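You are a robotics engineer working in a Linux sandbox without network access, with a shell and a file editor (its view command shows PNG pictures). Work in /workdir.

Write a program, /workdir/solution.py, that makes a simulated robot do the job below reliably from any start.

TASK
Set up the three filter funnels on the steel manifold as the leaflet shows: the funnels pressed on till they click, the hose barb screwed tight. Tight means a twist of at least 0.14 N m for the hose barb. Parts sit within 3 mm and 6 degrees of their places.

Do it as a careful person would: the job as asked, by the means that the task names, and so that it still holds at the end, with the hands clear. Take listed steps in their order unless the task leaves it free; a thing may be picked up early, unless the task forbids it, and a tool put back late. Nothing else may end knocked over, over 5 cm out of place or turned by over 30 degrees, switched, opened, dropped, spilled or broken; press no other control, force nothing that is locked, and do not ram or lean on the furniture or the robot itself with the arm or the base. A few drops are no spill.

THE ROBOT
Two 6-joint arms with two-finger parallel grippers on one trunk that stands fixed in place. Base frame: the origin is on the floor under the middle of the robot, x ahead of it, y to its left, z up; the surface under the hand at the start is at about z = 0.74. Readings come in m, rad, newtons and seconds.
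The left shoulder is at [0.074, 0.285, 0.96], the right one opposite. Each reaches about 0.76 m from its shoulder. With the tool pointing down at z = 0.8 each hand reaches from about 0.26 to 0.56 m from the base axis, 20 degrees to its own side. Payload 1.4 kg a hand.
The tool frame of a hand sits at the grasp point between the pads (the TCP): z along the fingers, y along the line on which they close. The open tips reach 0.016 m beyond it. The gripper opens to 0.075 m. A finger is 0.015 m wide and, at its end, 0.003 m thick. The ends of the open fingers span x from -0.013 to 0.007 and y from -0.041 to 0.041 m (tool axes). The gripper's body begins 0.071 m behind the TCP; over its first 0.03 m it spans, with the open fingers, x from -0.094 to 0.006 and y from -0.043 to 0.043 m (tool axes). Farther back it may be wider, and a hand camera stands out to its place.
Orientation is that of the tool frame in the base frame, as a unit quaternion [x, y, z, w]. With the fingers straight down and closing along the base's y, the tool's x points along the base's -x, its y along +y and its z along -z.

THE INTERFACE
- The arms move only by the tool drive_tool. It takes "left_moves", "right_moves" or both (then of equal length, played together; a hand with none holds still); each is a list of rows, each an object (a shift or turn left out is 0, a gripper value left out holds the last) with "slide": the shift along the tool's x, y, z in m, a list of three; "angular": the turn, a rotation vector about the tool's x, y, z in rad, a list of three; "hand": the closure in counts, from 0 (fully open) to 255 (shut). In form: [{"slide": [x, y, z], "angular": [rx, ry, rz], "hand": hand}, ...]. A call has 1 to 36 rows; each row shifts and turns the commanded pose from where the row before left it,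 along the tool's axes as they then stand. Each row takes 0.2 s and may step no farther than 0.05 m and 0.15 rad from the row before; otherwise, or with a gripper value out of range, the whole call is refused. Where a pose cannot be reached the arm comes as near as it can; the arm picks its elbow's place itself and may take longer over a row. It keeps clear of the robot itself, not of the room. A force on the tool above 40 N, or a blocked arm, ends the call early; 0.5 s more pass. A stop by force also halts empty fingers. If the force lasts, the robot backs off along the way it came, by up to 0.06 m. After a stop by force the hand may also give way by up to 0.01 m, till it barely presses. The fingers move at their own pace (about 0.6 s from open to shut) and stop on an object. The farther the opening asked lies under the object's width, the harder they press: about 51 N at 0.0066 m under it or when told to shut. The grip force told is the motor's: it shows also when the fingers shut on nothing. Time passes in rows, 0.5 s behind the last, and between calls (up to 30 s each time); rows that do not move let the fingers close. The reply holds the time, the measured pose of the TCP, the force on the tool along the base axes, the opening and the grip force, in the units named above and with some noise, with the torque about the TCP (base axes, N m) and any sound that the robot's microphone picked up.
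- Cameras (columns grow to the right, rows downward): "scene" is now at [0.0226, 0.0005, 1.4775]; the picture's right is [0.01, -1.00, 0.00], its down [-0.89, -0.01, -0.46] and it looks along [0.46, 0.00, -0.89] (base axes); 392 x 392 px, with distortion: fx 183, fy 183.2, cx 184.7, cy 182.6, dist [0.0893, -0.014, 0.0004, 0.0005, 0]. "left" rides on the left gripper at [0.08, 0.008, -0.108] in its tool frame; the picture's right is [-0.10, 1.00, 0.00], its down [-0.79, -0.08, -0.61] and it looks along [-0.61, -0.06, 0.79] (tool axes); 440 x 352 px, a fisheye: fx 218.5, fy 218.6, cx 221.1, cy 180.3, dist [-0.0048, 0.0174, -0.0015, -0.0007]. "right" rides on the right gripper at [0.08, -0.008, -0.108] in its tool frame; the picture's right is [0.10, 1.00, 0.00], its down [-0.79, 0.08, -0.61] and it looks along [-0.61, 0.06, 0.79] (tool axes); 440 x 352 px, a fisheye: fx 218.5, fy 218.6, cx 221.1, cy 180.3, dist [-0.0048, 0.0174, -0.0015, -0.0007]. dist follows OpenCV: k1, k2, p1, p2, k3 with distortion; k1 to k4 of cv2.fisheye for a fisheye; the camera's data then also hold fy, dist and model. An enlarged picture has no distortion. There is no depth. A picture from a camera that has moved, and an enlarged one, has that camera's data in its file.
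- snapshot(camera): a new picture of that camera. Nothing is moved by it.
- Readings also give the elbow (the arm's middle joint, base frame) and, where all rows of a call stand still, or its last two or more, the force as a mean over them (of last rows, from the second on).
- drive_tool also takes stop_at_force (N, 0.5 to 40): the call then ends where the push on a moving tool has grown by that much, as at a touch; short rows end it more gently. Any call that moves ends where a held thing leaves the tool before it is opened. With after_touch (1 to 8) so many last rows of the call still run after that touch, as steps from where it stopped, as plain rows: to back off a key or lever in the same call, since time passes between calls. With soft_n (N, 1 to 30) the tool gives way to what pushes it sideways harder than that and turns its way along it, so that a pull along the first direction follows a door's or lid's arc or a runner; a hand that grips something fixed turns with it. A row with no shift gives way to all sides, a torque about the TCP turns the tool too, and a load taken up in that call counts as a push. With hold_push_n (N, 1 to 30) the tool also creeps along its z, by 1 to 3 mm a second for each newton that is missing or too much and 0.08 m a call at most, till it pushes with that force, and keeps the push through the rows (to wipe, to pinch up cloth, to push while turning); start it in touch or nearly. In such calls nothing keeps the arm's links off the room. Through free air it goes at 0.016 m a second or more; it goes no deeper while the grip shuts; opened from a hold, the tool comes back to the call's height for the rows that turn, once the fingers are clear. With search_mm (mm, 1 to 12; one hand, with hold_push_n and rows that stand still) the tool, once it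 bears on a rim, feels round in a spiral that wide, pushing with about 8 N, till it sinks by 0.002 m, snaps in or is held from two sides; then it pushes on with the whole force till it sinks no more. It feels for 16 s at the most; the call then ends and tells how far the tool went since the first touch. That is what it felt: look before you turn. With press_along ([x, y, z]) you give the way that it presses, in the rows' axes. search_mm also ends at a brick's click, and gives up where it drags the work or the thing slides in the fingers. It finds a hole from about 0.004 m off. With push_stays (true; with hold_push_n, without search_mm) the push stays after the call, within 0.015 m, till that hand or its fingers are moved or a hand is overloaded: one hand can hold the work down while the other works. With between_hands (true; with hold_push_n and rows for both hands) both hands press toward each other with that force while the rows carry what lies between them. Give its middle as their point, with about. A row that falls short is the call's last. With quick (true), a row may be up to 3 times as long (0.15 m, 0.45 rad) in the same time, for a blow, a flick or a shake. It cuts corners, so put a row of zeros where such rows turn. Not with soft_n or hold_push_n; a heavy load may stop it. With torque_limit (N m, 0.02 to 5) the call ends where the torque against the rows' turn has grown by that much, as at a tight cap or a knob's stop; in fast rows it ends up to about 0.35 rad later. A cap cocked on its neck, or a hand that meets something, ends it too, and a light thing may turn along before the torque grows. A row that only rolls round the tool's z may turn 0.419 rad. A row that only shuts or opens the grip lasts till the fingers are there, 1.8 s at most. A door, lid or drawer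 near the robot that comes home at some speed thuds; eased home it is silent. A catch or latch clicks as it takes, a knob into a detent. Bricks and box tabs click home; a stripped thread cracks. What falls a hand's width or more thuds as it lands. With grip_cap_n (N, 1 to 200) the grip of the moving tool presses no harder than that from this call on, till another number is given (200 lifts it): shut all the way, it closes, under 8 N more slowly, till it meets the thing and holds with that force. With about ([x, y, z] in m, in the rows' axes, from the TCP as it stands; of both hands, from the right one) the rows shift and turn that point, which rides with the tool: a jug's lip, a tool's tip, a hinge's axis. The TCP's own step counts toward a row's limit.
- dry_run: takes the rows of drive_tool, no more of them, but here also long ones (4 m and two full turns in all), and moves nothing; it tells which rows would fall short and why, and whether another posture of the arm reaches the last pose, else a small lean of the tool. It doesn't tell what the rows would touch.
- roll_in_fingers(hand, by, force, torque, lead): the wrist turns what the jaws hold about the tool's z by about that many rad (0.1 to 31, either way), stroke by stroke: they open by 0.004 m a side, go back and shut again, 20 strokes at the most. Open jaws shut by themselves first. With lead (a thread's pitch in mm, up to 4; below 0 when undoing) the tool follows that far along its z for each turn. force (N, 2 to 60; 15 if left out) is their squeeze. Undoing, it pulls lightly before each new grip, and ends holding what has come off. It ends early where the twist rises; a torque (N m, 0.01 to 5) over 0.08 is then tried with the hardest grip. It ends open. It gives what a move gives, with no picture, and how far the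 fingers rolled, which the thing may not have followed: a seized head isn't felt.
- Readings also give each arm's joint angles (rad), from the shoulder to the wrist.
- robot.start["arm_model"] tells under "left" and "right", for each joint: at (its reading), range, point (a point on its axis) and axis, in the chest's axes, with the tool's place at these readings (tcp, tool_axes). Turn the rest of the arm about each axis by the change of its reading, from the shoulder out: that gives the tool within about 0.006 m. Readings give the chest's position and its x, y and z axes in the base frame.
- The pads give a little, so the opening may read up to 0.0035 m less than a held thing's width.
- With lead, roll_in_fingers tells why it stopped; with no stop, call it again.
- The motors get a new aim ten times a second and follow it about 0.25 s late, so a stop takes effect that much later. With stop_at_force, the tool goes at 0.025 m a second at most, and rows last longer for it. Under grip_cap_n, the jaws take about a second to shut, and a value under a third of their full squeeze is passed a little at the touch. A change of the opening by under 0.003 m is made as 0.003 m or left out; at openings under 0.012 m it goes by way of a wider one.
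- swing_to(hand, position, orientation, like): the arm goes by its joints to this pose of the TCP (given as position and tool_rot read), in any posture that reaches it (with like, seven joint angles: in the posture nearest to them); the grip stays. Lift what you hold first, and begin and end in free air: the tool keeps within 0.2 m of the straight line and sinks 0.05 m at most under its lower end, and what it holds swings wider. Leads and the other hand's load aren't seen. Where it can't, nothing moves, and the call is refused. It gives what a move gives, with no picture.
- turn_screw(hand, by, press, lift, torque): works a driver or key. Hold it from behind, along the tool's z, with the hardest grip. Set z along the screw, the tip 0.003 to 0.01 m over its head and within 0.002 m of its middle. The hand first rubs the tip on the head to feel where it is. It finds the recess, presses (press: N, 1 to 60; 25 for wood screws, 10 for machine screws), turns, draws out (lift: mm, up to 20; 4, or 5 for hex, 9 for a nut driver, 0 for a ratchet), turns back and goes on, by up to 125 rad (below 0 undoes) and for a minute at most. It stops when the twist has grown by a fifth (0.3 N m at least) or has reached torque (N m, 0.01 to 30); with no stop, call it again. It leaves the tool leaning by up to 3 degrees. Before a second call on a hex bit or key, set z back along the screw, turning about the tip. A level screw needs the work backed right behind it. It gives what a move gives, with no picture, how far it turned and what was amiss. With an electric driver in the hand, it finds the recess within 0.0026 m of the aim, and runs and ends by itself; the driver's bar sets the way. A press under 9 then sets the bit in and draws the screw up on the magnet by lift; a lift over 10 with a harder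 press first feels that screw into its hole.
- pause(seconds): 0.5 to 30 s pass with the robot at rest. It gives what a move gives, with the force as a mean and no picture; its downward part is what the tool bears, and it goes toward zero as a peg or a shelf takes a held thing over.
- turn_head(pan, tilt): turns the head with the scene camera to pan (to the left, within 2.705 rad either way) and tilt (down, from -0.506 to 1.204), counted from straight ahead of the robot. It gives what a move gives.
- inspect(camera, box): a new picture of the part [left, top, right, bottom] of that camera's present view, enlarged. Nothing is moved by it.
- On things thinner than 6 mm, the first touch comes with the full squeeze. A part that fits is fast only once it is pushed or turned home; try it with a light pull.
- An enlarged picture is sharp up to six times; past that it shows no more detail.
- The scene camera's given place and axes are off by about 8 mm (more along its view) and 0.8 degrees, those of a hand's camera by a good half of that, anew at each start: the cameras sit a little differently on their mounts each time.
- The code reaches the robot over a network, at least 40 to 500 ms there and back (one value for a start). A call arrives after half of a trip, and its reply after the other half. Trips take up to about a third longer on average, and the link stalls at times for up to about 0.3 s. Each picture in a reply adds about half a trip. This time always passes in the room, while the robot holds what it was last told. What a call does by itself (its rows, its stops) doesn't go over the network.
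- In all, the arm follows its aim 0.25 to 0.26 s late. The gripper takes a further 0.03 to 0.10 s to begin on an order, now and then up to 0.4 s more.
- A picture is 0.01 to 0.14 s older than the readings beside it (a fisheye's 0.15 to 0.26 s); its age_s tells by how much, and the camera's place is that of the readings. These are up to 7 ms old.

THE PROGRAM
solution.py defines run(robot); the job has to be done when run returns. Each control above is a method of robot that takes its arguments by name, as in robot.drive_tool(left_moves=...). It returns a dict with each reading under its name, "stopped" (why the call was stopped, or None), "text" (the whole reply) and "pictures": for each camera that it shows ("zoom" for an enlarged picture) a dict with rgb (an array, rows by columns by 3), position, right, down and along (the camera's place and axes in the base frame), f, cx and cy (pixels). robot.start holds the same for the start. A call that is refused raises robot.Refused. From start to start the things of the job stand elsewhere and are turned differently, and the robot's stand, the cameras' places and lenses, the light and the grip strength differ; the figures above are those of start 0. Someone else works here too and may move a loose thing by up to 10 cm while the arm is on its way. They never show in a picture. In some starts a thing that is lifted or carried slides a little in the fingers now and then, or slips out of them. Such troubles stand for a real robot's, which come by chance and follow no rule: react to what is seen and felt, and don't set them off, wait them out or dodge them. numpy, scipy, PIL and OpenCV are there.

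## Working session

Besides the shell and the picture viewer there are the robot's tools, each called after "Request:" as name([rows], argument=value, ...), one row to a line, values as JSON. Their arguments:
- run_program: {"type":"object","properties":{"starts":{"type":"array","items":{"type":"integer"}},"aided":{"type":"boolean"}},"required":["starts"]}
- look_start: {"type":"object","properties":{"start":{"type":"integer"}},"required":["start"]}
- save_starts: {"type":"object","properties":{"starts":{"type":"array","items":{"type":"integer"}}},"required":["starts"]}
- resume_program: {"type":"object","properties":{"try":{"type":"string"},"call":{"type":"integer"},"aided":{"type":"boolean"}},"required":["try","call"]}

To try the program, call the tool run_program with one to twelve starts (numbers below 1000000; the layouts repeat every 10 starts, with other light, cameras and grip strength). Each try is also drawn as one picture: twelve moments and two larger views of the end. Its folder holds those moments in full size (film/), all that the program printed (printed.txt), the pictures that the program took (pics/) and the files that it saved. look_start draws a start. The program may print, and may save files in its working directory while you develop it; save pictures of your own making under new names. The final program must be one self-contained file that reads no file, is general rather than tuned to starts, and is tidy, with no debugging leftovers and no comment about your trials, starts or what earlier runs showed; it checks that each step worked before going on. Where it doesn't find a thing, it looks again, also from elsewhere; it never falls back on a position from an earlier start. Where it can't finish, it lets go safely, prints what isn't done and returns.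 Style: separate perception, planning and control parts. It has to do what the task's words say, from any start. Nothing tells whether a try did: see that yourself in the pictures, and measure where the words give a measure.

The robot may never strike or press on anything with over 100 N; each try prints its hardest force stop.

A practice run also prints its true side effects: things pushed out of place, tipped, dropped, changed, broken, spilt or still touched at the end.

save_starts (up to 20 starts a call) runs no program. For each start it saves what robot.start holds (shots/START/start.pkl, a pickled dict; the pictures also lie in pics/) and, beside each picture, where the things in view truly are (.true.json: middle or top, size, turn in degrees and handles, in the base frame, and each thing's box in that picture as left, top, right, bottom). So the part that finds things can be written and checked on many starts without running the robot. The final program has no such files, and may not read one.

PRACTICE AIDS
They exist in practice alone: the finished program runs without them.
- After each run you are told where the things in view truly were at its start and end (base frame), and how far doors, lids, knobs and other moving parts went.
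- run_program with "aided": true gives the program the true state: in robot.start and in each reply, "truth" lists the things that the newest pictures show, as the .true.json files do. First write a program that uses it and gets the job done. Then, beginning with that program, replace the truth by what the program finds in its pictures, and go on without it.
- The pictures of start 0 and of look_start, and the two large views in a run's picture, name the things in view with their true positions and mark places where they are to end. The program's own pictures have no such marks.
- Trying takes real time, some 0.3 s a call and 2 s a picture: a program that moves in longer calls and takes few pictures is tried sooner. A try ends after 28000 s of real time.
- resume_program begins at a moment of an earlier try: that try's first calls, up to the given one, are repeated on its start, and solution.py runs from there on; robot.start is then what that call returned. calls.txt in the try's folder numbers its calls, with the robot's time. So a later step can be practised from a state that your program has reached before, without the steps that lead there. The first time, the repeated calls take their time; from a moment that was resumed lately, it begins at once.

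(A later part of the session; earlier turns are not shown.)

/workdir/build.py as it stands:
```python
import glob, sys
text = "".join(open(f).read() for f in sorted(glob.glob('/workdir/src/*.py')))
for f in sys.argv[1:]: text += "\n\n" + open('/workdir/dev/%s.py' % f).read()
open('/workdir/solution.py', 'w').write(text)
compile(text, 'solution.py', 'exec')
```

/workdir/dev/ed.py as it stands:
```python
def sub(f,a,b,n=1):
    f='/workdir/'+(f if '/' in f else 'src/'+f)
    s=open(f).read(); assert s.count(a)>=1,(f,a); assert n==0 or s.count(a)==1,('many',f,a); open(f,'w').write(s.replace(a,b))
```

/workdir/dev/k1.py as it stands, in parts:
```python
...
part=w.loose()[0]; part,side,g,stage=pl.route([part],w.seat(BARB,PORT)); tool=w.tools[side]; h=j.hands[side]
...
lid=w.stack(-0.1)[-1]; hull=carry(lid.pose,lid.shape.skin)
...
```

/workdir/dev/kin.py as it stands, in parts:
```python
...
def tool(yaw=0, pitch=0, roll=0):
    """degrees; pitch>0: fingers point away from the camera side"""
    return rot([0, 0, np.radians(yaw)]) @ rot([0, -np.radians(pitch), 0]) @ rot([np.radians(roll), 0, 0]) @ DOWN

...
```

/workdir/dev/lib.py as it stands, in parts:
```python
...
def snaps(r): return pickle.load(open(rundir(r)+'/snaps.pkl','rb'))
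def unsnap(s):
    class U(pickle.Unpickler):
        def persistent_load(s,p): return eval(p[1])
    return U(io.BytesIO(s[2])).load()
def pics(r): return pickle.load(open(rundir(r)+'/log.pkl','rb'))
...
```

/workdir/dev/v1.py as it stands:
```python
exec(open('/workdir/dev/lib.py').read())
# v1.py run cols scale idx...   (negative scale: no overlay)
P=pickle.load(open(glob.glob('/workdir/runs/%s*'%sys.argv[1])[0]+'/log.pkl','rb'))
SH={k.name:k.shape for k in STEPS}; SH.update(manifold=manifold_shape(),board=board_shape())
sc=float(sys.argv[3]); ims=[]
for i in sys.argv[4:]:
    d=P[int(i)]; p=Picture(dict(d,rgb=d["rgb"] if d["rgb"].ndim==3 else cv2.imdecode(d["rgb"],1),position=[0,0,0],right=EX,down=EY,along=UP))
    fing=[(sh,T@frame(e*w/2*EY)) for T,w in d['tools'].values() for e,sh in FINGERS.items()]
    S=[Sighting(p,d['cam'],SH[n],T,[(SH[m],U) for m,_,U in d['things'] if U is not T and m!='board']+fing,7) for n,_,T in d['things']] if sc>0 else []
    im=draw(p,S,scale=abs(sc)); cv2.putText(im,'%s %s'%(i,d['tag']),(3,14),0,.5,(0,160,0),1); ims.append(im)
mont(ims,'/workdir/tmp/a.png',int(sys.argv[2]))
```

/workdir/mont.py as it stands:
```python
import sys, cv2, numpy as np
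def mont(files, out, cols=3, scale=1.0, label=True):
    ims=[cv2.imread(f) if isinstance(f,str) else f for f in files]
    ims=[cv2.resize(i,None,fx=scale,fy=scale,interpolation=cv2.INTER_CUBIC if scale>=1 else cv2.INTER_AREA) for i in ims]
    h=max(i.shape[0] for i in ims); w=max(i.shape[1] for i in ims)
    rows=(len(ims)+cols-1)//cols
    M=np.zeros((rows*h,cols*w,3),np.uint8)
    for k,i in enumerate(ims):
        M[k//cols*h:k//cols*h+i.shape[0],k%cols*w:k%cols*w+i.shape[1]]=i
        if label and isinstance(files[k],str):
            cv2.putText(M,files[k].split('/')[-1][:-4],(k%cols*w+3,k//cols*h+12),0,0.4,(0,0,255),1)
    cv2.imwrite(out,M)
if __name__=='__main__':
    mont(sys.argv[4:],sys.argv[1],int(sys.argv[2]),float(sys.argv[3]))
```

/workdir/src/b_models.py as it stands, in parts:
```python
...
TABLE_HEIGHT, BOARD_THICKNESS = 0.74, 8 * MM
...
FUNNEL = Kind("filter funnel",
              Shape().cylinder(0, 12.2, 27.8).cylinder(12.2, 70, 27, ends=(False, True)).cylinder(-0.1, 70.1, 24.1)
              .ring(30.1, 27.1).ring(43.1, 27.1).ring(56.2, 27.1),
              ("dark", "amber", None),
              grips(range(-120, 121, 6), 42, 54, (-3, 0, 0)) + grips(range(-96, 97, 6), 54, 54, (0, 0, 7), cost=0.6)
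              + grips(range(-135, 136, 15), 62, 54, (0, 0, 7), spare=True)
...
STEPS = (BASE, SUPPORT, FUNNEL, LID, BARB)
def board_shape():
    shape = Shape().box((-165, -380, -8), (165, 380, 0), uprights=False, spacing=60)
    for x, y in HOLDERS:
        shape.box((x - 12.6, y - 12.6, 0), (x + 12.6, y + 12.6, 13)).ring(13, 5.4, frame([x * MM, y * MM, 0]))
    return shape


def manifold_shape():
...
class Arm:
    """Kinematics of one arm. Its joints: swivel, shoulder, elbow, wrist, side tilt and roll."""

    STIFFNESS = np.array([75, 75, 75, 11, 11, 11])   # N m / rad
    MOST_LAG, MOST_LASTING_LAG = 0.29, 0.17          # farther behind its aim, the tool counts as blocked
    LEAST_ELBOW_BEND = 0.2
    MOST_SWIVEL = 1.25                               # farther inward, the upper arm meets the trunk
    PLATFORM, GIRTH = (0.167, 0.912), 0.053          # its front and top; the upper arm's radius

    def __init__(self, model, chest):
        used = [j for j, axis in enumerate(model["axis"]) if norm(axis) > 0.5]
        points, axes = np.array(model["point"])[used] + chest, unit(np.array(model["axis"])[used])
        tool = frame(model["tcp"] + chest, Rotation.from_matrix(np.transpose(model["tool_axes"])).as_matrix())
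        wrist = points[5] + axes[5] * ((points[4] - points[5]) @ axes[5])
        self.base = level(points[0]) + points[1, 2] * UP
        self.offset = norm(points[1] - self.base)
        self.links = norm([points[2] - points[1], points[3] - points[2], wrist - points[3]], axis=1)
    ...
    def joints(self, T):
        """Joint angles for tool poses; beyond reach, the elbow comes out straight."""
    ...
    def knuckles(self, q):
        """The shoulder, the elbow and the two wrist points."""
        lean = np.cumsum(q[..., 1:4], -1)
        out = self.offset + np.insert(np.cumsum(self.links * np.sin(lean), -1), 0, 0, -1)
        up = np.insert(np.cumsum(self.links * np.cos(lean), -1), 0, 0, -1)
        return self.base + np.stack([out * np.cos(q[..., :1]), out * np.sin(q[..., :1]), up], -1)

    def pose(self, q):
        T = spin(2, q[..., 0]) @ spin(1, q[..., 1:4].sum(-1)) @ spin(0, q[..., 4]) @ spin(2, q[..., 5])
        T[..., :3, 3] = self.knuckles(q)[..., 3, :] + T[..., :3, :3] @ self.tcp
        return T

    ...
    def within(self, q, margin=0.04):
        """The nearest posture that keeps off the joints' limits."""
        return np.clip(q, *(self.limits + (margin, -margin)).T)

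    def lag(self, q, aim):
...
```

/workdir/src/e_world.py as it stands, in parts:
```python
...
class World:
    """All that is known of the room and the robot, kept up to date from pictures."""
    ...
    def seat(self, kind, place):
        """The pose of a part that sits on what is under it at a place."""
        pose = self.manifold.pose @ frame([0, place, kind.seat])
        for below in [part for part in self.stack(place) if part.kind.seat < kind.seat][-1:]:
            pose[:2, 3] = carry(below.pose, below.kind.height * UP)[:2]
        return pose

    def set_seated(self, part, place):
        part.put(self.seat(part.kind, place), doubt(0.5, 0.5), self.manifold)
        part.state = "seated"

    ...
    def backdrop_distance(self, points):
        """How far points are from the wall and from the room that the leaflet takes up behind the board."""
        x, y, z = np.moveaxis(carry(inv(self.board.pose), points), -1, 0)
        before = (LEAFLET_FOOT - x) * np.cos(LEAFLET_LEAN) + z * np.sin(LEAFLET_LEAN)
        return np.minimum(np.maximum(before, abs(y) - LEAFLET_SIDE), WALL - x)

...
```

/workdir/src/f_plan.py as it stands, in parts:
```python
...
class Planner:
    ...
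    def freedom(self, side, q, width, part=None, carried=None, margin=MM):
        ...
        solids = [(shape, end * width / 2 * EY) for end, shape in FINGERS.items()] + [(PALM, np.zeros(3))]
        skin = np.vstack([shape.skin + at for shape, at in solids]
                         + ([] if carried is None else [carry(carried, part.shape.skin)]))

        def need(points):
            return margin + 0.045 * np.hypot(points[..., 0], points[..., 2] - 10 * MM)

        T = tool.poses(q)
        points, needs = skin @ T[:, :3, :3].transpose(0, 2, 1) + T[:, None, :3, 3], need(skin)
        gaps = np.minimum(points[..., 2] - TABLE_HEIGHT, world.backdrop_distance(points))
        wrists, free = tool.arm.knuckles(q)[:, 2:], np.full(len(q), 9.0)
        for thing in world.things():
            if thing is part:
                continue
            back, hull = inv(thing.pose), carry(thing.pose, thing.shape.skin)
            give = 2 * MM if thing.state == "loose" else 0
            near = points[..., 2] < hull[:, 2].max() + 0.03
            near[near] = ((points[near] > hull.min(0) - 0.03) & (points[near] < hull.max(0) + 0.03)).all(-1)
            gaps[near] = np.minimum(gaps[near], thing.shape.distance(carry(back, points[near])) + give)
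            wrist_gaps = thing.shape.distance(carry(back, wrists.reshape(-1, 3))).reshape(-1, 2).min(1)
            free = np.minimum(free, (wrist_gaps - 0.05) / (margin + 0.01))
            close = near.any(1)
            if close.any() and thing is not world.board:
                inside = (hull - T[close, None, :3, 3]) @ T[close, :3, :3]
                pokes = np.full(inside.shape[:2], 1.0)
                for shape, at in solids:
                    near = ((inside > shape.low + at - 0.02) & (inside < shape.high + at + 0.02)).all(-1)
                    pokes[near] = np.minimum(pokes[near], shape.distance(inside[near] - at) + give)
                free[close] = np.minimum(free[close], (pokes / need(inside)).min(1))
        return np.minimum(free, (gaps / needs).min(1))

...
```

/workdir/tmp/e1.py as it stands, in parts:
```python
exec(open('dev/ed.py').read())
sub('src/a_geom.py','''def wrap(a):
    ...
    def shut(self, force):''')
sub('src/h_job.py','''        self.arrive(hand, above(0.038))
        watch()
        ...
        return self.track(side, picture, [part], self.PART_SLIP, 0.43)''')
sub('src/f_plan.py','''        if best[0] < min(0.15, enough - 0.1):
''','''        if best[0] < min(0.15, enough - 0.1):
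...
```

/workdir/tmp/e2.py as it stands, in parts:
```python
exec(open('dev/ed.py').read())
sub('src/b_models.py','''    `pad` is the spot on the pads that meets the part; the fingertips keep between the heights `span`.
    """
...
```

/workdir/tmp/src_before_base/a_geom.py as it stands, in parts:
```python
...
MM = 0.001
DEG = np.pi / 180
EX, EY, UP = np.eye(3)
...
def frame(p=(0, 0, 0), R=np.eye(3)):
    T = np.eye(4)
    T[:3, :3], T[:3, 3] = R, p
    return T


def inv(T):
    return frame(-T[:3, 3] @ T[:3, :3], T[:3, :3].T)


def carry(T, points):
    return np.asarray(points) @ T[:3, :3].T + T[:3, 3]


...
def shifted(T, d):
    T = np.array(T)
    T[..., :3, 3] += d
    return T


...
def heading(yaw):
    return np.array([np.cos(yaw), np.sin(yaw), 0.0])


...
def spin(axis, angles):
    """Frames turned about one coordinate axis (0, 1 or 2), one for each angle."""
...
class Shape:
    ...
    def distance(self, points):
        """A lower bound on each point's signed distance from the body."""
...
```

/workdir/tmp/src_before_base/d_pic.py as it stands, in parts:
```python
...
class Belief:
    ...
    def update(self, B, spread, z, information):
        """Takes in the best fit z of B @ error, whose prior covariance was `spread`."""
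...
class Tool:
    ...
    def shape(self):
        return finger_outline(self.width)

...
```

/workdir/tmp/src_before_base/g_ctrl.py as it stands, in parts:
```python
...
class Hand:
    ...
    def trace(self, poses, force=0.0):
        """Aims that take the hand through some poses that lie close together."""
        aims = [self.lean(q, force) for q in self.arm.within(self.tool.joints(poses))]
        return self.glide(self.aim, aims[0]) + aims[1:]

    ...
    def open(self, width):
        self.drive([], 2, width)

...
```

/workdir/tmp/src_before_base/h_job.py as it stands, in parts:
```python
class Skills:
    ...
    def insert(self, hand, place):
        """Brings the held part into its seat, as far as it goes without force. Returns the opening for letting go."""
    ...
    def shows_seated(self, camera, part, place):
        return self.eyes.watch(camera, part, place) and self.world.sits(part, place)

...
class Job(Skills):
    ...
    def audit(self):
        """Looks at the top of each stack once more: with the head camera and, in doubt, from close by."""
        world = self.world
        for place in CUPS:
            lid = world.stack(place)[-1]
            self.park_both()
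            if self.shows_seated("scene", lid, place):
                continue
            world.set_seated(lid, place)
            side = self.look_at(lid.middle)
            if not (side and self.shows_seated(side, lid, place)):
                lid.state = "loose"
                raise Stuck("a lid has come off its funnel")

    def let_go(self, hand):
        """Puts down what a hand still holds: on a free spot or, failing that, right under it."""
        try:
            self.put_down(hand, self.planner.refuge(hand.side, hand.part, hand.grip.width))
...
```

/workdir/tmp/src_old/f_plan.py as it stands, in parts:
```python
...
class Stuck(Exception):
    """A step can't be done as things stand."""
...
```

View /workdir/tmp/a.png

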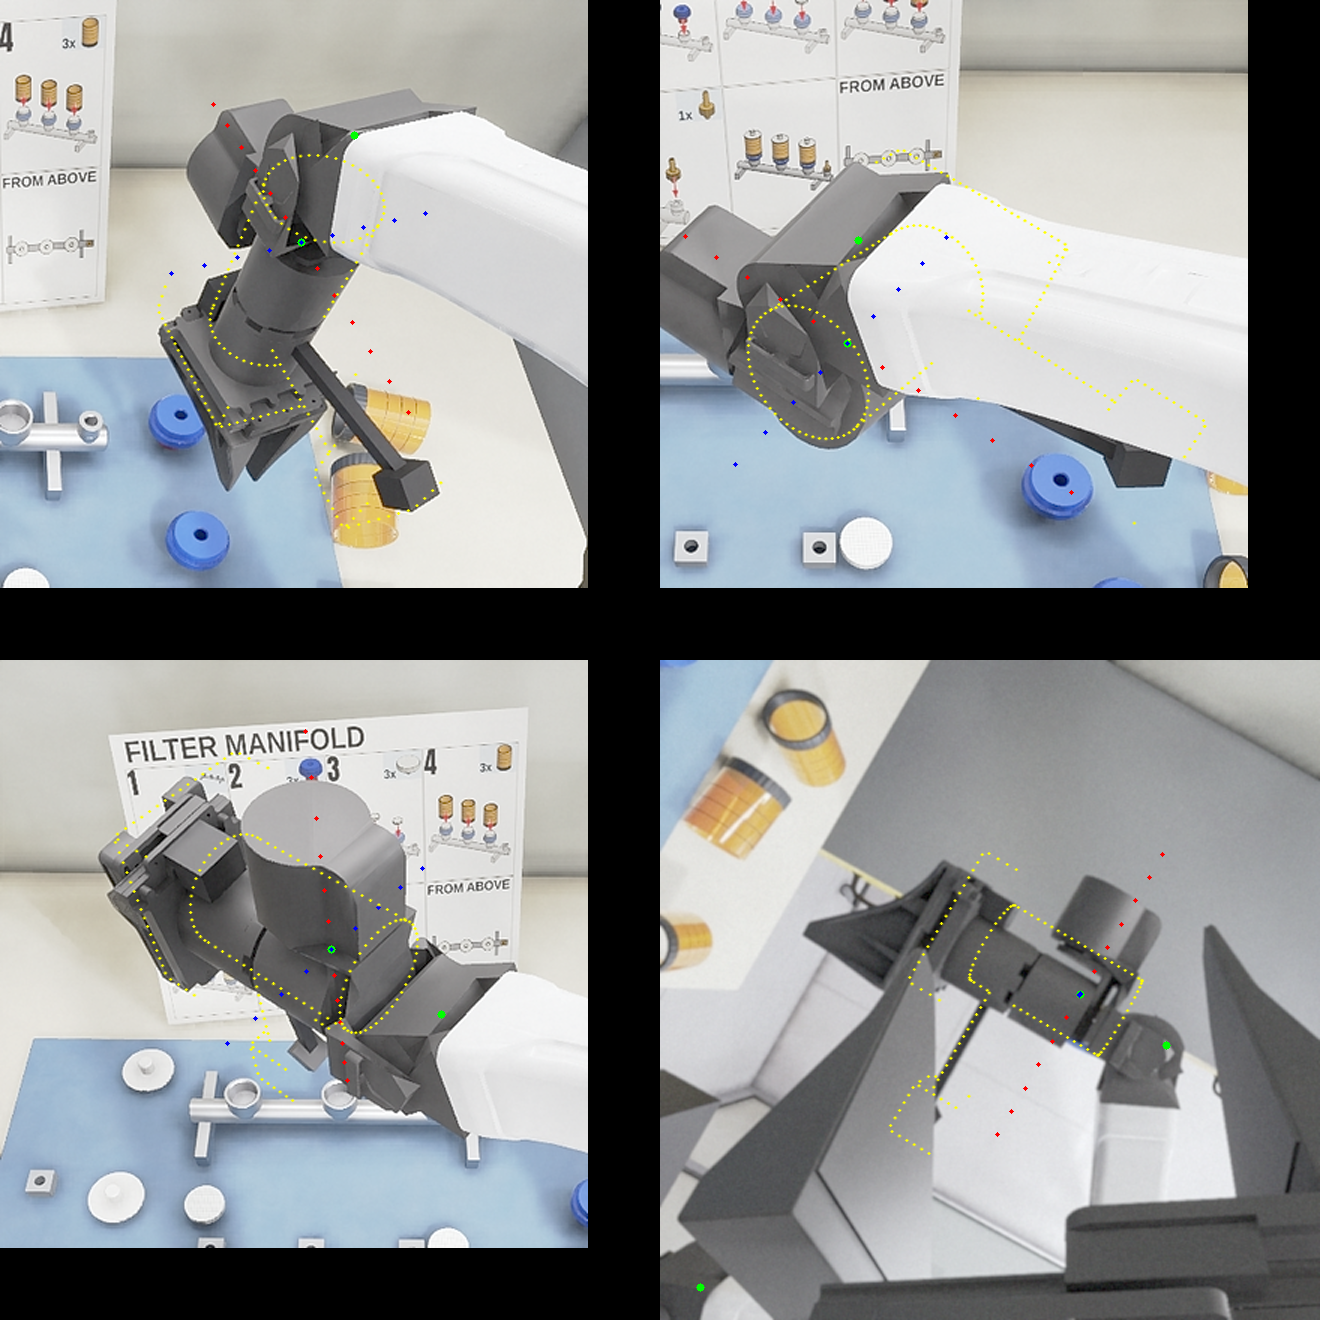

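```bash
cd /workdir && cat > /tmp/e.py <<'EOF'
exec(open('dev/ed.py').read())
sub('b_models.py','''    def pose(self, q):
        T = spin(2''','''    def motors(self, q):
        """The middles of the wrist's three motors, in the tool frame."""
        wrist = spin(0, q[..., 4]) @ spin(2, q[..., 5])
        return np.array([-self.links[2] * UP, np.zeros(3), -0.065 * EX]) @ wrist[..., :3, :3] - self.tcp

    def pose(self, q):
        T = spin(2''')
sub('b_models.py','''    PLATFORM, GIRTH = (0.167, 0.912), 0.053          # its front and top; the upper arm's radius
''','''    PLATFORM = (0.167, 0.912)                        # its front and top
    GIRTH, MOTOR = 0.053, 0.047                      # the radii of the upper arm and of the wrist's motors
''')
sub('f_plan.py','''        points, needs = skin @ T[:, :3, :3].transpose(0, 2, 1) + T[:, None, :3, 3], need(skin)
        gaps = np.minimum(points[..., 2] - TABLE_HEIGHT, world.backdrop_distance(points))
        wrists, free = tool.arm.knuckles(q)[:, 2:], np.full(len(q), 9.0)
''','''        points, motors = (some @ T[:, :3, :3].swapaxes(1, 2) + T[:, None, :3, 3] for some in (skin, tool.arm.motors(q)))
        gaps = np.minimum(points[..., 2] - TABLE_HEIGHT, world.backdrop_distance(points))
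        motor_gaps, free = world.backdrop_distance(motors), np.full(len(q), 9.0)
''')
sub('f_plan.py','''            wrist_gaps = thing.shape.distance(carry(back, wrists.reshape(-1, 3))).reshape(-1, 2).min(1)
            free = np.minimum(free, (wrist_gaps - 0.05) / (margin + 0.01))
''','''            motor_gaps = np.minimum(motor_gaps, thing.shape.distance(carry(back, motors.reshape(-1, 3))).reshape(-1, 3))
''')
sub('f_plan.py','''        return np.minimum(free, (gaps / needs).min(1))''','''        return np.min([free, (gaps / need(skin)).min(1), (motor_gaps.min(1) - Arm.MOTOR) / (margin + 0.01)], 0)''')
sub('h_job.py','''            if not (side and self.shows_seated(side, lid, place)):
                lid.state = "loose"
                raise Stuck("a lid has come off its funnel")
''','''            lid.state = "loose"
            if not (side and self.shows_seated(side, lid, place)):
                lid.state = "lost"
                raise Stuck("a lid has come off its funnel")
            world.set_seated(lid, place)
''')
EOF
python3 /tmp/e.py; OMP_NUM_THREADS=1 python3 dev/k1.py | awk 'NR>7 && NR%2==0' | head -8; sed -n '/pic 64 /,/pic 67 /p' runs/034_start137/printed.txt | cut -c1-200;  cat > dev/k2.py <<'EOF'
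exec(open('/workdir/dev/lib.py').read())
S=snaps('034_start137')
for n in (9,10,12):
    j=unsnap(S[n]); w=j.world; h=j.hands['right']; print(S[n][0],'q',h.tool.q,'aim',h.aim,(h.part.pose-w.seat(FUNNEL,-.1))[:3,3]*1e3,h.part.pose[:2,2]/DEG)
print(h.arm.limits.T,h.tool.weights[6:12])
j=unsnap(S[9]); w=j.world; h=j.hands['right']
print(np.array(h.trace(np.array([shifted(h.tool.pose,4.5*MM*heading(k*50*DEG)) for k in range(6)]),1.5)))
EOF
OMP_NUM_THREADS=1 python3 dev/k2.py
```

```text
[ 362. -254.  806.] palm 45 [-119.  -89.  -58.] fing 44 fore 200 wrist 151 free 2.48
[ 379. -292.  806.] palm 44 [-138.  -80.  -50.] fing 35 fore 210 wrist 168 free 2.47
[ 390. -330.  805.] palm 73 [-167.  -90.  -32.] fing 47 fore 235 wrist 200 free 2.44
[ 399. -343.  802.] palm 87 [-181.  -81.  -19.] fing 58 fore 247 wrist 215 free 2.24
[ 417. -323.  800.] palm 72 [-166.  -65.    6.] fing 68 fore 243 wrist 212 free 2.13
[ 420. -319.  802.] palm 74 [-164.  -58.   10.] fing 78 fore 249 wrist 220 free 2.30
[ 416. -321.  811.] palm 105 [-160.  -50.   41.] fing 91 fore 269 wrist 243 free 2.58
[ 453. -281.  830.] palm 100 [-113.  -22.   36.] fing 86 fore 246 wrist 213 free 2.20
   pic 64 right | all q0.80 s4 | all q0.78 s3 | nnel q0.92 s0 t1.00 | nnel q0.92 s0 t1.00 h 12.9 
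    settle off [0.0 1.4 5.2] tilt [-0.4 -0.2] err [-0.2  1.2  1.7] F [-0.4 -0.2 -0.2] w52.8 [ 0 -1 -6  5  3  2] 
    settle off [1.0 1.8 1.6] tilt [-0.2 -0.1] err [0.8 1.7 1.6] F [0.7 0.8 0.3] w52.8 [-1 -6  7 -7 -1 -2] 
    press off [ 0.6  1.7 -1.1] tilt [0.0 0.1] 3.0 F [-0.5 -0.2  2.0] w52.8 [ 0 15 15 35 -9  0] 
    press off [ 0.3  2.5 -4.0] tilt [0.4 0.1] 6.5 F [-0.6  0.0  5.5] w52.8 [  1  44  31  84 -18  -2] 
    press off [-0.2  3.1 -6.7] tilt [0.6 0.1] 10.0 F [-1.3 -0.7  9.3] w52.8 [ -1  70  51 131 -41  -3] 
    press off [ -1.0   3.4 -10.9] tilt [0.6 0.1] 13.5 F [-1.9 -0.1 13.6] w52.8 [ -1  97  58 200 -56   4] HEARD snap 
    press off [ -1.8   4.4 -14.4] tilt [1.0 0.1] 17.0 F [-1.9 -0.5 17.0] w52.8 [  0 126  81 233 -67  -1] 
    press off [ 1.6  2.5 -1.6] tilt [-0.9 -0.2] 0 F [-1.6 -0.9  2.3] w52.8 [  0  11  -4  21 -25  17] 
    press off [ 1.9  1.7 -0.3] tilt [-1.1 -0.1] 0 F [ 0.1  0.2 -0.5] w52.8 [ 0 -2 -1 -5 -4  1]  <snap 8> 
PICK filter funnel right pitch -48 from89 [ 573.4 -505.5  767.6] t 429.9 
   pic 65 right | all q0.63 s17 | all q0.66 s1 
   pic 66 right 
      confirm 66 filter funnel True q0.93 s2 t0.93 [ 566.5 -507.0  768.8] tilt 91 
      confirm 66 filter funnel True q0.93 s2 t0.93 [ 567.0 -506.9  768.8] tilt 91 
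    settle  err [-1.6  1.7 -4.1] F [-0.3  0.4  0.3] w71.8 [-2 -6 -3  5  1 -3] 
    settle  err [-1.2  1.0 -2.4] F [-0.1  1.3  0.2] w71.8 [ 0 -3 -6  7  0 -2] 
    settle  err [ 0.3 -0.2 -0.2] F [ 0.1  0.6 -0.4] w71.8 [ 0 -2  5 -5  1 -1] 
    shut  30 F [ 0.1  0.1 -0.1] w53.6 [ 0 -1 -1  8 -4 -3] 
INSERT -0.1 
   pic 67 right | all q0.65 s30 | all q0.77 s2 | all q0.79 s1 | all q0.68 s1 
recover q [ 0.11  1.29  0.28  1.2  -0.8   1.9 ] aim [ 0.11  1.31  0.24  1.22 -0.81  1.89] [0.15 1.31 6.5 ] [-0.43 -0.22]
step q [ 0.11  1.33  0.2   1.3  -0.8   1.9 ] aim [ 0.11  1.35  0.24  1.39 -0.8   1.9 ] [-8.62  1.31  6.53] [2.63 0.04]
step q [ 0.11  1.33  0.2   1.38 -0.82  1.89] aim [ 0.11  1.34  0.24  1.45 -0.8   1.9 ] [-25.27   0.35   4.68] [ 7.51 -0.39]
[[-1.57 -1.54  0.2  -1.3  -1.51 -2.05]
 [ 1.25  2.03  2.81  1.63  1.54  2.06]] [-0.01  0.03 -0.05  0.15 -0.03 -0.01]
[[ 0.11  1.34  0.24  1.25 -0.8   1.89]
 [ 0.11  1.4   0.24  1.3  -0.79  1.89]
 [ 0.11  1.42  0.24  1.32 -0.79  1.89]
 [ 0.12  1.36  0.24  1.26 -0.79  1.9 ]
 [ 0.12  1.29  0.31  1.18 -0.79  1.91]
 [ 0.12  1.25  0.39  1.15 -0.79  1.9 ]
 [ 0.11  1.25  0.39  1.16 -0.79  1.89]
 [ 0.1   1.28  0.32  1.2  -0.79  1.88]]
```

```bash
cd /workdir && cat > /tmp/e.py <<'EOF'
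exec(open('dev/ed.py').read())
sub('b_models.py','''        """The nearest posture that keeps off the joints' limits."""
        return np.clip(q, *(self.limits + (margin, -margin)).T)
''','''        """The nearest posture that keeps off the joints' limits. A straight arm is drawn in along its own line."""
        low, high = (self.limits + (margin, -margin)).T
        return np.clip(q + np.maximum(low - q, 0)[..., 2:3] * (0, -0.49, 1, -0.51, 0, 0), low, high)
''')
EOF
python3 /tmp/e.py; grep -B7 -A3 "manifold is no" runs/034_start135/printed.txt | cut -c1-220; cat > dev/k3.py <<'EOF'
exec(open('/workdir/dev/lib.py').read())
for r in ['034_start137','033_start127','031_start107','034_start135','033_start125']:
    j=unsnap(snaps(r)[-1]); w=j.world; out=[]
    for p in pics(r):
        h=[(n,T) for n,s,T in p['things'] if s=='held']
        if h and p['model']=='fisheye' and h[0][1][2,3]>.81: out.append('%s %.2f'%(h[0][0][-3:],w.tools[p['name']].joints(p['tools'][p['name']][0])[2]))
    print(r,*out); print('   ',[(t.weights[6:]/DEG).round(1) for t in w.tools.values()])
EOF
OMP_NUM_THREADS=1 python3 dev/k3.py
```

```text
   pic 106 right | all q0.85 s6 | all q0.87 s0 | all q0.86 s1 
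   pic 107 right 
      confirm 107 hose barb True q0.75 s0 t1.00 [ 453.1 -146.4  761.6] tilt 89 
    settle  err [1.4 0.8 0.2] F [ 0.7 -0.4  0.8] w43.7 [-1 -2 -2 10 -3  3] 
    shut  30 F [-0.2 -0.1  0.1] w25.0 [ 0 -1  5 -5  1 -1] 
INSERT -0.17200000000000001 
   pic 108 right | all q0.81 s6 | all q0.70 s1 | all q0.71 s1 | all q0.79 s1 
   pic 109 right | all q0.37 s2 | all q0.43 s2 | all q0.51 s7 | all q0.37 s2 Trying again: the manifold is no longer where it was.
 <snap 17>  <snap 18> 
   pic 110 scene 
INSERT -0.17200000000000001 
034_start137 ase 0.83 ase 0.84 ase 1.16 ort 0.98 ort 0.97 ort 0.81 nel 0.80 nel 1.16 nel 0.53 nel 0.84 lid 0.87 lid 0.84 lid 0.82 arb 0.57
    [array([ 0. ,  1.3,  0.6, -0. ,  1.4, -0.1,  0. ,  0. ,  0.1,  0.3, -0. , -0. ,  0.6,  0.4,  0.7,  0.1]), array([-0.4,  2.3, -2.5,  8.5, -1.4, -0.1, -0.3, -0.5, -0.6,  0.1, -0.5,  0. , -0.8,  0.2,  0.4,  0. ])]
033_start127 ase 0.75 ase 0.83 ase 1.32 ort 1.00 ort 0.77 ort 0.81 nel 0.65 nel 0.79 nel 1.24 nel 0.63 lid 0.85 lid 0.55 lid 0.76 arb 0.81
    [array([ 0.1,  1.3,  0.6,  0. ,  1.5, -0.4,  0. ,  0.1,  0.1,  0.2,  0.1,  0. ,  0.5,  0.3,  0.6,  0.1]), array([-0.3,  1.9, -2.8,  8.8, -1.5, -0.2, -0.3, -0.1, -0.5,  0.2, -0.2,  0.2, -1. ,  0.2,  0.7,  0.1])]
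031_start107 ase 0.84 ase 1.00 ase 1.15 ort 0.97 ort 0.98 ort 0.78 nel 0.67 nel 1.15 nel 0.65 lid 0.89 lid 0.59 lid 0.75
    [array([ 0.7,  0.9,  1.1, -0.2,  1.5, -0.2,  0. , -0. , -0. ,  0.2,  0.1, -0. ,  0.7,  0.3,  0.6,  0.1]), array([ 0. ,  2.2, -3.5,  9.1, -1.6, -0.3, -0.3, -0.1, -0.3,  0.2, -0.3,  0.2, -0.6,  0.5,  0.4,  0.1])]
034_start135 ase 0.93 ase 0.82 ase 0.87 ort 1.01 ort 0.94 ort 1.35 nel 1.00 nel 1.12 nel 1.02 lid 0.67 lid 0.95 lid 0.99 arb 0.50 arb 0.92
    [array([-0.1,  0.4,  0.5, -2.5,  1.9,  3.6,  0.2,  0.2,  0. ,  0.2,  0.1,  0. ,  0.4,  0.2,  0.6,  0.1]), array([-0.5,  1. , -0.6, -0.3, -1.7,  0.5,  0. ,  0.3,  0.2,  0.3,  0.1,  0. ,  0.7,  0.3,  0.6,  0.1])]
033_start125 ase 0.93 ase 0.82 ase 0.83 ort 1.01 ort 0.96 ort 1.34 nel 1.01 nel 1.12 nel 0.88 lid 0.67 lid 0.94 lid 1.00 arb 0.52
    [array([ 0.4,  0.3,  0.5, -2.3,  1.9,  3.8,  0.2,  0.2,  0.1,  0.2,  0.1,  0. ,  0.6,  0.3,  0.6,  0.1]), array([-0.1,  0.7, -0.3, -0.3, -1.7,  0.3,  0. ,  0.4,  0.2,  0.1,  0.1,  0. ,  0.6,  0.2,  0.7,  0.1])]
```

```bash
cd /workdir && cat > dev/k4.py <<'EOF'
exec(open('/workdir/dev/lib.py').read())
SH={k.name:k.shape for k in STEPS}; SH.update(manifold=manifold_shape(),board=board_shape())
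for r in sorted(glob.glob('runs/03[134]*')):
    r=r[5:]; j=unsnap(snaps(r)[-1]); w=j.world; out=[]
    for i,p in enumerate(pics(r)):
        if p['name']=='scene' or not p['things']: continue
        T=p['tools'][p['name']][0]; t=w.tools[p['name']]; m=carry(T,t.arm.motors(t.joints(T)))
        g=min((SH[n].distance(carry(inv(U),m)).min()-.047,n[-3:]) for n,s,U in p['things']); g=min(g,(w.backdrop_distance(m).min()-.047,'back'))
        if g[0]<.018: out.append('%d:%s %.0f'%(i,g[1],g[0]*1e3))
    if out: print(r,*out)
EOF
OMP_NUM_THREADS=1 python3 dev/k4.py;  OMP_NUM_THREADS=1 python3 dev/v1.py 034_start135 2 1 108 109; cp tmp/a.png tmp/b.png;  OMP_NUM_THREADS=1 python3 dev/v1.py 034_start137 2 1 67 69; python3 -c "
import cv2,numpy as np
cv2.imwrite('tmp/a.png',np.hstack([cv2.imread('tmp/b.png'),cv2.imread('tmp/a.png')]))"
```

```text
031_start102 106:lid -12 107:lid -12
033_start127 126:lid 14 127:lid 14
034_start121 97:lid -17 98:lid -17
034_start122 92:lid -13 93:lid -13
```

View /workdir/tmp/a.png

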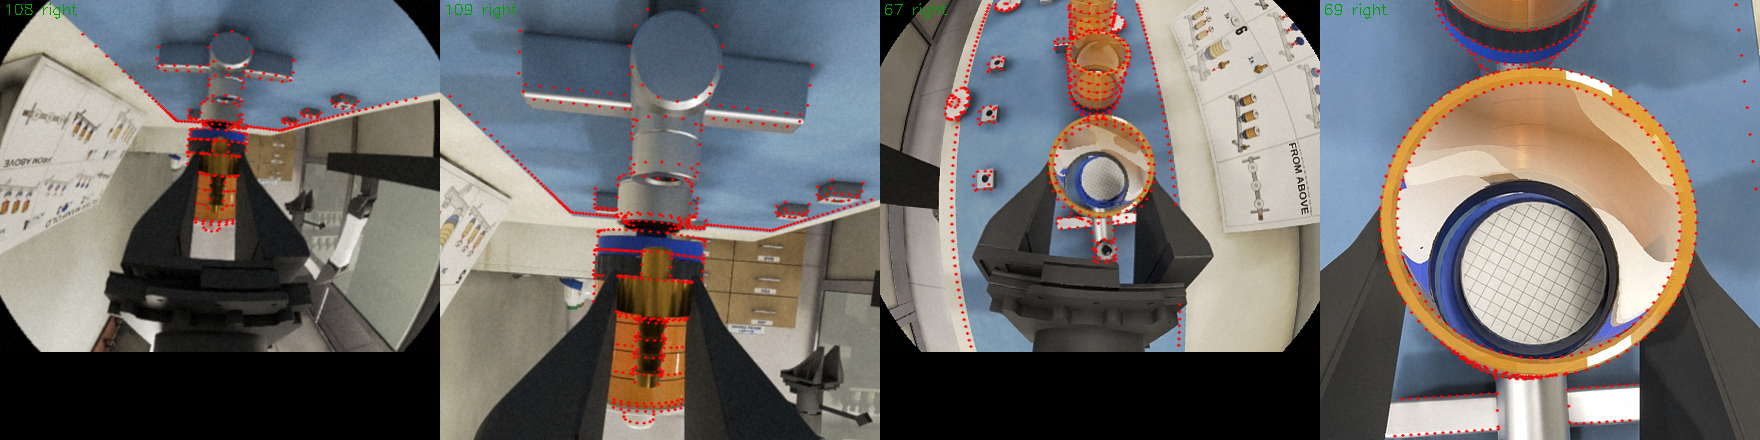

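```bash
cd /workdir && cat > /tmp/e.py <<'EOF'
exec(open('dev/ed.py').read())
sub('b_models.py','''    def motors(self, q):
        """The middles of the wrist's three motors, in the tool frame."""
        wrist = spin(0, q[..., 4]) @ spin(2, q[..., 5])
        return np.array([-self.links[2] * UP, np.zeros(3), -0.065 * EX]) @ wrist[..., :3, :3] - self.tcp
''','''    def balls(self, q):
        """The middles, in the tool frame, of some balls that cover the forearm and the motors of the wrist."""
        forearm = np.array([[0.16], [0.08], [0]]) * spin(1, -q[..., 3])[..., None, :3, 2] + self.links[2] * UP
        behind = np.insert(forearm, [0, 0], [np.zeros(3), 0.065 * EX], -2)
        return -behind @ (spin(0, q[..., 4]) @ spin(2, q[..., 5]))[..., :3, :3] - self.tcp
''')
sub('b_models.py','''    GIRTH, MOTOR = 0.053, 0.047                      # the radii of the upper arm and of the wrist's motors
''','''    GIRTH, BALL = 0.053, 0.047                       # the radii of the upper arm and of the balls round the wrist
''')
sub('f_plan.py','''        points, motors = (some @ T[:, :3, :3].swapaxes(1, 2) + T[:, None, :3, 3] for some in (skin, tool.arm.motors(q)))
''','''        points, balls = (some @ T[:, :3, :3].swapaxes(1, 2) + T[:, None, :3, 3] for some in (skin, tool.arm.balls(q)))
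''')
sub('f_plan.py','''        motor_gaps, free = world.backdrop_distance(motors), np.full(len(q), 9.0)
''','''        arm_gaps, free = world.backdrop_distance(balls).ravel(), np.full(len(q), 9.0)
''')
sub('f_plan.py','''            motor_gaps = np.minimum(motor_gaps, thing.shape.distance(carry(back, motors.reshape(-1, 3))).reshape(-1, 3))
''','''            arm_gaps = np.minimum(arm_gaps, thing.shape.distance(carry(back, balls.reshape(-1, 3))))
''')
sub('f_plan.py','''        return np.min([free, (gaps / need(skin)).min(1), (motor_gaps.min(1) - Arm.MOTOR) / (margin + 0.01)], 0)''',
'''        arm_gaps = arm_gaps.reshape(balls.shape[:2]).min(1) - Arm.BALL
        return np.min([free, (gaps / need(skin)).min(1), arm_gaps / (margin + 0.01)], 0)''')
EOF
python3 /tmp/e.py; OMP_NUM_THREADS=1 python3 - <<'EOF'
exec(open('/workdir/dev/lib.py').read())
a=World(pickle.load(open('shots/0/start.pkl','rb'))).tools['right'].arm
q=np.array([[.3,.5,1.2,.9,.6,1.],[0,.2,1,1,-1,2]]); print(carry(a.pose(q[0]),a.balls(q)[0])*1e3,a.knuckles(q[0])*1e3)
EOF
cat dev/t4.py; cat dev/mc.py
```

```text
[[ 475.55 -171.59 1095.66]
 [ 528.76 -155.13 1129.17]
 [ 287.54 -229.75 1179.67]
 [ 363.33 -206.3  1169.36]
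 [ 439.12 -182.86 1159.05]] [[  79.23 -294.18  959.9 ]
 [ 200.13 -256.78 1191.56]
 [ 439.12 -182.86 1159.05]
 [ 475.55 -171.59 1095.66]]
exec(open('/workdir/dev/lib.py').read())
for n in sys.argv[1:]:
    w=surveyed(n); pl=Planner(w); out=''; t0=time.time()
    for p in w.parts:
        if p.kind in (LID,SUPPORT) and p.pose[2,2]<.9: p.put(w.rest_poses(p.kind,0,p.middle,1)[0],doubt(1,1))
    while pl.next_task():
        kind,y=pl.next_task(); seat=w.seat(kind,y); parts=[p for p in w.parts if p.kind is kind and p.state=='loose']
        if len(parts)==len(kind.places): out+='| '+kind.name[-6:]+' '
        for k in range(4):
            try: part,side,grip,stage=pl.route(parts,seat)
            except Stuck as e: out+='STUCK '; part=parts[0]; break
            out+='%s%d%s'%(side[0],round(grip.pitch/DEG),' ' if stage is None else '>%d>'%round(angle(stage[:3,2],UP)/DEG))
            if stage is None: break
            part.put(stage,doubt(1,1))
        part.put(seat,doubt(1,1),w.manifold); part.state='seated'
    print(n,'t%.0f'%(time.time()-t0),out,flush=True)
exec(open('/workdir/dev/lib.py').read())
# random dropped poses; which have no grip?
def states(run):
    out={}
    for s in snaps(run):
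        j=unsnap(s)
        if j.world.board.state=='lost' or any(h.part for h in j.hands.values()) or j.world.lost(): continue
        t=j.planner.next_task()
        if t: out[t[0].name]=s
    return out
def drop(w,part,rng,roll):
    k=part.kind; part.state='lost'
    while 1:
        tilt=k.rests[0] if k is FUNNEL and rng.random()<.85 else rng.choice(k.rests)
        spot=carry(w.board.pose,[rng.uniform(-.13,.14),rng.uniform(-.33,.33),0]); yaw=rng.uniform(0,2*np.pi)
        T=resting(k.shape,tilt,yaw,w.floor(spot))
        def gap(T):
            p=carry(T,k.shape.skin); hi=p[p[:,2]>TABLE_HEIGHT+BOARD_THICKNESS+2*MM]
            return min(w.gap(p),w.board.shape.distance(carry(inv(w.board.pose),hi)).min()-1.5*MM if len(hi) else 1, min(k.shape.distance(carry(inv(T)@t.pose,t.shape.skin)).min() for t in w.things() if t is not w.board),k.shape.distance(carry(inv(T)@w.board.pose,w.board.shape.skin[w.board.shape.skin[:,2]>MM])).min())
        if gap(T)<0: continue
        d=heading(yaw+np.pi/2*rng.choice([-1,1]))
        for _ in range(int(roll/MM)):
            if gap(shifted(T,d*MM))<0: break
            T=shifted(T,d*MM)
        if abs(carry(inv(w.board.pose),T[:3,3])[0])>.16: continue
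        part.put(T,doubt(1,1)); part.state='loose'; return
if __name__=='__main__':
  rng=np.random.default_rng(0)
  for run in sys.argv[1:]:
    for name,s in states(run).items():
        j=unsnap(s); w=j.world; part=[p for p in w.loose() if p.kind.name==name][0]; bad=[]; N=40; t0=time.time()
        for i in range(N):
            drop(w,part,rng,.12 if part.kind is FUNNEL else .03)
            if j.planner.options(part,part.pose).min()==np.inf: bad.append((*np.round(carry(inv(w.manifold.pose),part.middle)[:2]*1e3).astype(int).tolist(),int(angle(part.pose[:3,2],UP)/DEG)))
        print(run,name,len(bad),'/',N,bad,'%.0fs'%(time.time()-t0),flush=True)
```

```bash
cd /workdir && export OMP_NUM_THREADS=1; python3 dev/t4.py 0 1 2 3 4 > tmp/o1 2>&1 & python3 dev/t4.py 5 6 7 8 9 > tmp/o2 2>&1; wait; cat tmp/o1 tmp/o2; python3 dev/mc.py 034_start121 > tmp/o1 & python3 dev/mc.py 034_start137 > tmp/o2; wait; cut -c14-260 tmp/o1 tmp/o2
```

```text
Still running in the background as job /tmp/bash_jobs.1000/1ceccce32b8e (pid 4491).
```

```bash
cat /tmp/bash_jobs.1000/1ceccce32b8e/stdout /tmp/bash_jobs.1000/1ceccce32b8e/stderr
```

```text
0 t45 | r base r40 r25 r15 | upport r20 l20 l-20 | funnel r60 r66 r-48 | el lid l35 l25 l15 | e barb l-60>90>r60 
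1 t48 | r base r30 r20 r10 | upport l20 r20 r10 | funnel r30 r60 r78 | el lid r35 l35 l25 | e barb l-84>90>r60 
2 t43 | r base r30 r20 r15 | upport l25 r20 r35 | funnel r-48 r84 r-54 | el lid r25 l40 l25 | e barb l-54>90>r60 
3 t242 | r base r40 r30 r15 | upport l25 r15 l20 | funnel r72 r84 r-102>91>r54 | el lid l40 l25 l15 | e barb l-60>90>r60 
4 t42 | r base r35 r25 r15 | upport l15 r20 l25 | funnel r54 r60 r-48 | el lid l40 l30 l20 | e barb l114>90>r60 
5 t231 | r base l30 r45 r40 | upport r40 l40 l30 | funnel r60>0>l30 r84 r120>91>r60 | el lid l50 l40 STUCK | e barb l-66>90>l-48>90>r60 
6 t195 | r base r45 r35 r25 | upport r25 l35 l25 | funnel r84 r72 r120>91>r60 | el lid r35 l40 l30 | e barb l120>90>r60 
7 t156 | r base l40 r50 r50 | upport r40 l45 r45 | funnel r78 r72 r-60 | el lid r40 l50 l45 | e barb l-48>90>r60 
8 t115 | r base r30 r20 r25 | upport l25 r25 r15 | funnel r60 r84 r-48 | el lid r20 l40 l25 | e barb l84>90>r120>90>r60 
9 t44 | r base r30 r15 r10 | upport l20 r10 l30 | funnel r60 r60 r-54 | el lid r15 r30 l25 | e barb l-84>90>r60 
filter base 0 / 40 [] 11s
filter support 2 / 40 [(31, 22, 90), (-16, 99, 180)] 12s
filter funnel 1 / 40 [(44, 67, 180)] 27s
funnel lid 8 / 40 [(-35, 53, 144), (51, 88, 180), (22, 70, 0), (37, -82, 144), (-40, -181, 144), (56, -63, 18), (42, 80, 144), (47, 125, 144)] 12s
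hose barb 2 / 40 [(26, -25, 90), (-23, -105, 108)] 21s
filter base 6 / 40 [(96, 52, 0), (81, 22, 0), (106, -40, 62), (1, -335, 62), (36, 24, 180), (39, 61, 62)] 7s
filter support 9 / 40 [(89, -11, 180), (99, 120, 0), (70, 18, 180), (16, 26, 180), (-32, -92, 35), (87, 64, 180), (76, 128, 0), (27, -175, 180), (-17, 10, 180)] 6s
filter funnel 4 / 40 [(74, 110, 91), (42, 97, 91), (56, -89, 91), (46, 17, 91)] 22s
funnel lid 3 / 40 [(76, -75, 144), (88, -62, 18), (104, -17, 18)] 7s
hose barb 2 / 40 [(69, -19, 108), (25, -86, 52)] 13s
```

```bash
cd /workdir && head -12 dev/mc3.py | cut -c1-220; python3 build.py log; awk 'length>120' src/*.py
```

```text
src=open('/workdir/dev/mc.py').read(); exec(src[:src.index("if __name__")])
def go(j,part):
    t0=time.time(); k,pl=j.planner.next_task()
    try:
        p,side,g,stage=j.planner.route([part],j.world.seat(k,pl))
        pose,op=j.planner.hold(side,part,part.pose,g.local,g.width); so=j.planner.standoff(side,pose,FULL_OPENING,part)
        j.planner.path(side,j.world.tools[side].arm.within(j.world.tools[side].joints(so)),FULL_OPENING)
        r='%s p%.0f w%.0f spare %s op %.0f stage %s'%(side,g.pitch/DEG,g.width*1e3,g.spare,op*1e3,stage is not None and int(angle(stage[:3,2],UP)/DEG))
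    except Stuck as e: r='!!!!!!!! '+str(e)[:22]
    print('  ',np.round(carry(inv(j.world.manifold.pose),part.middle)[:2]*1e3),int(angle(part.pose[:3,2],UP)/DEG),'yaw %.0f'%(np.arctan2(part.pose[1,2],part.pose[0,2])/DEG),r,'%.0fs'%(time.time()-t0),flush=True)
j=unsnap(snaps('029_start28')[13]); go(j,[p for p in j.world.loose() if p.kind is FUNNEL][0])
rng=np.random.default_rng(int(sys.argv[2]))
```

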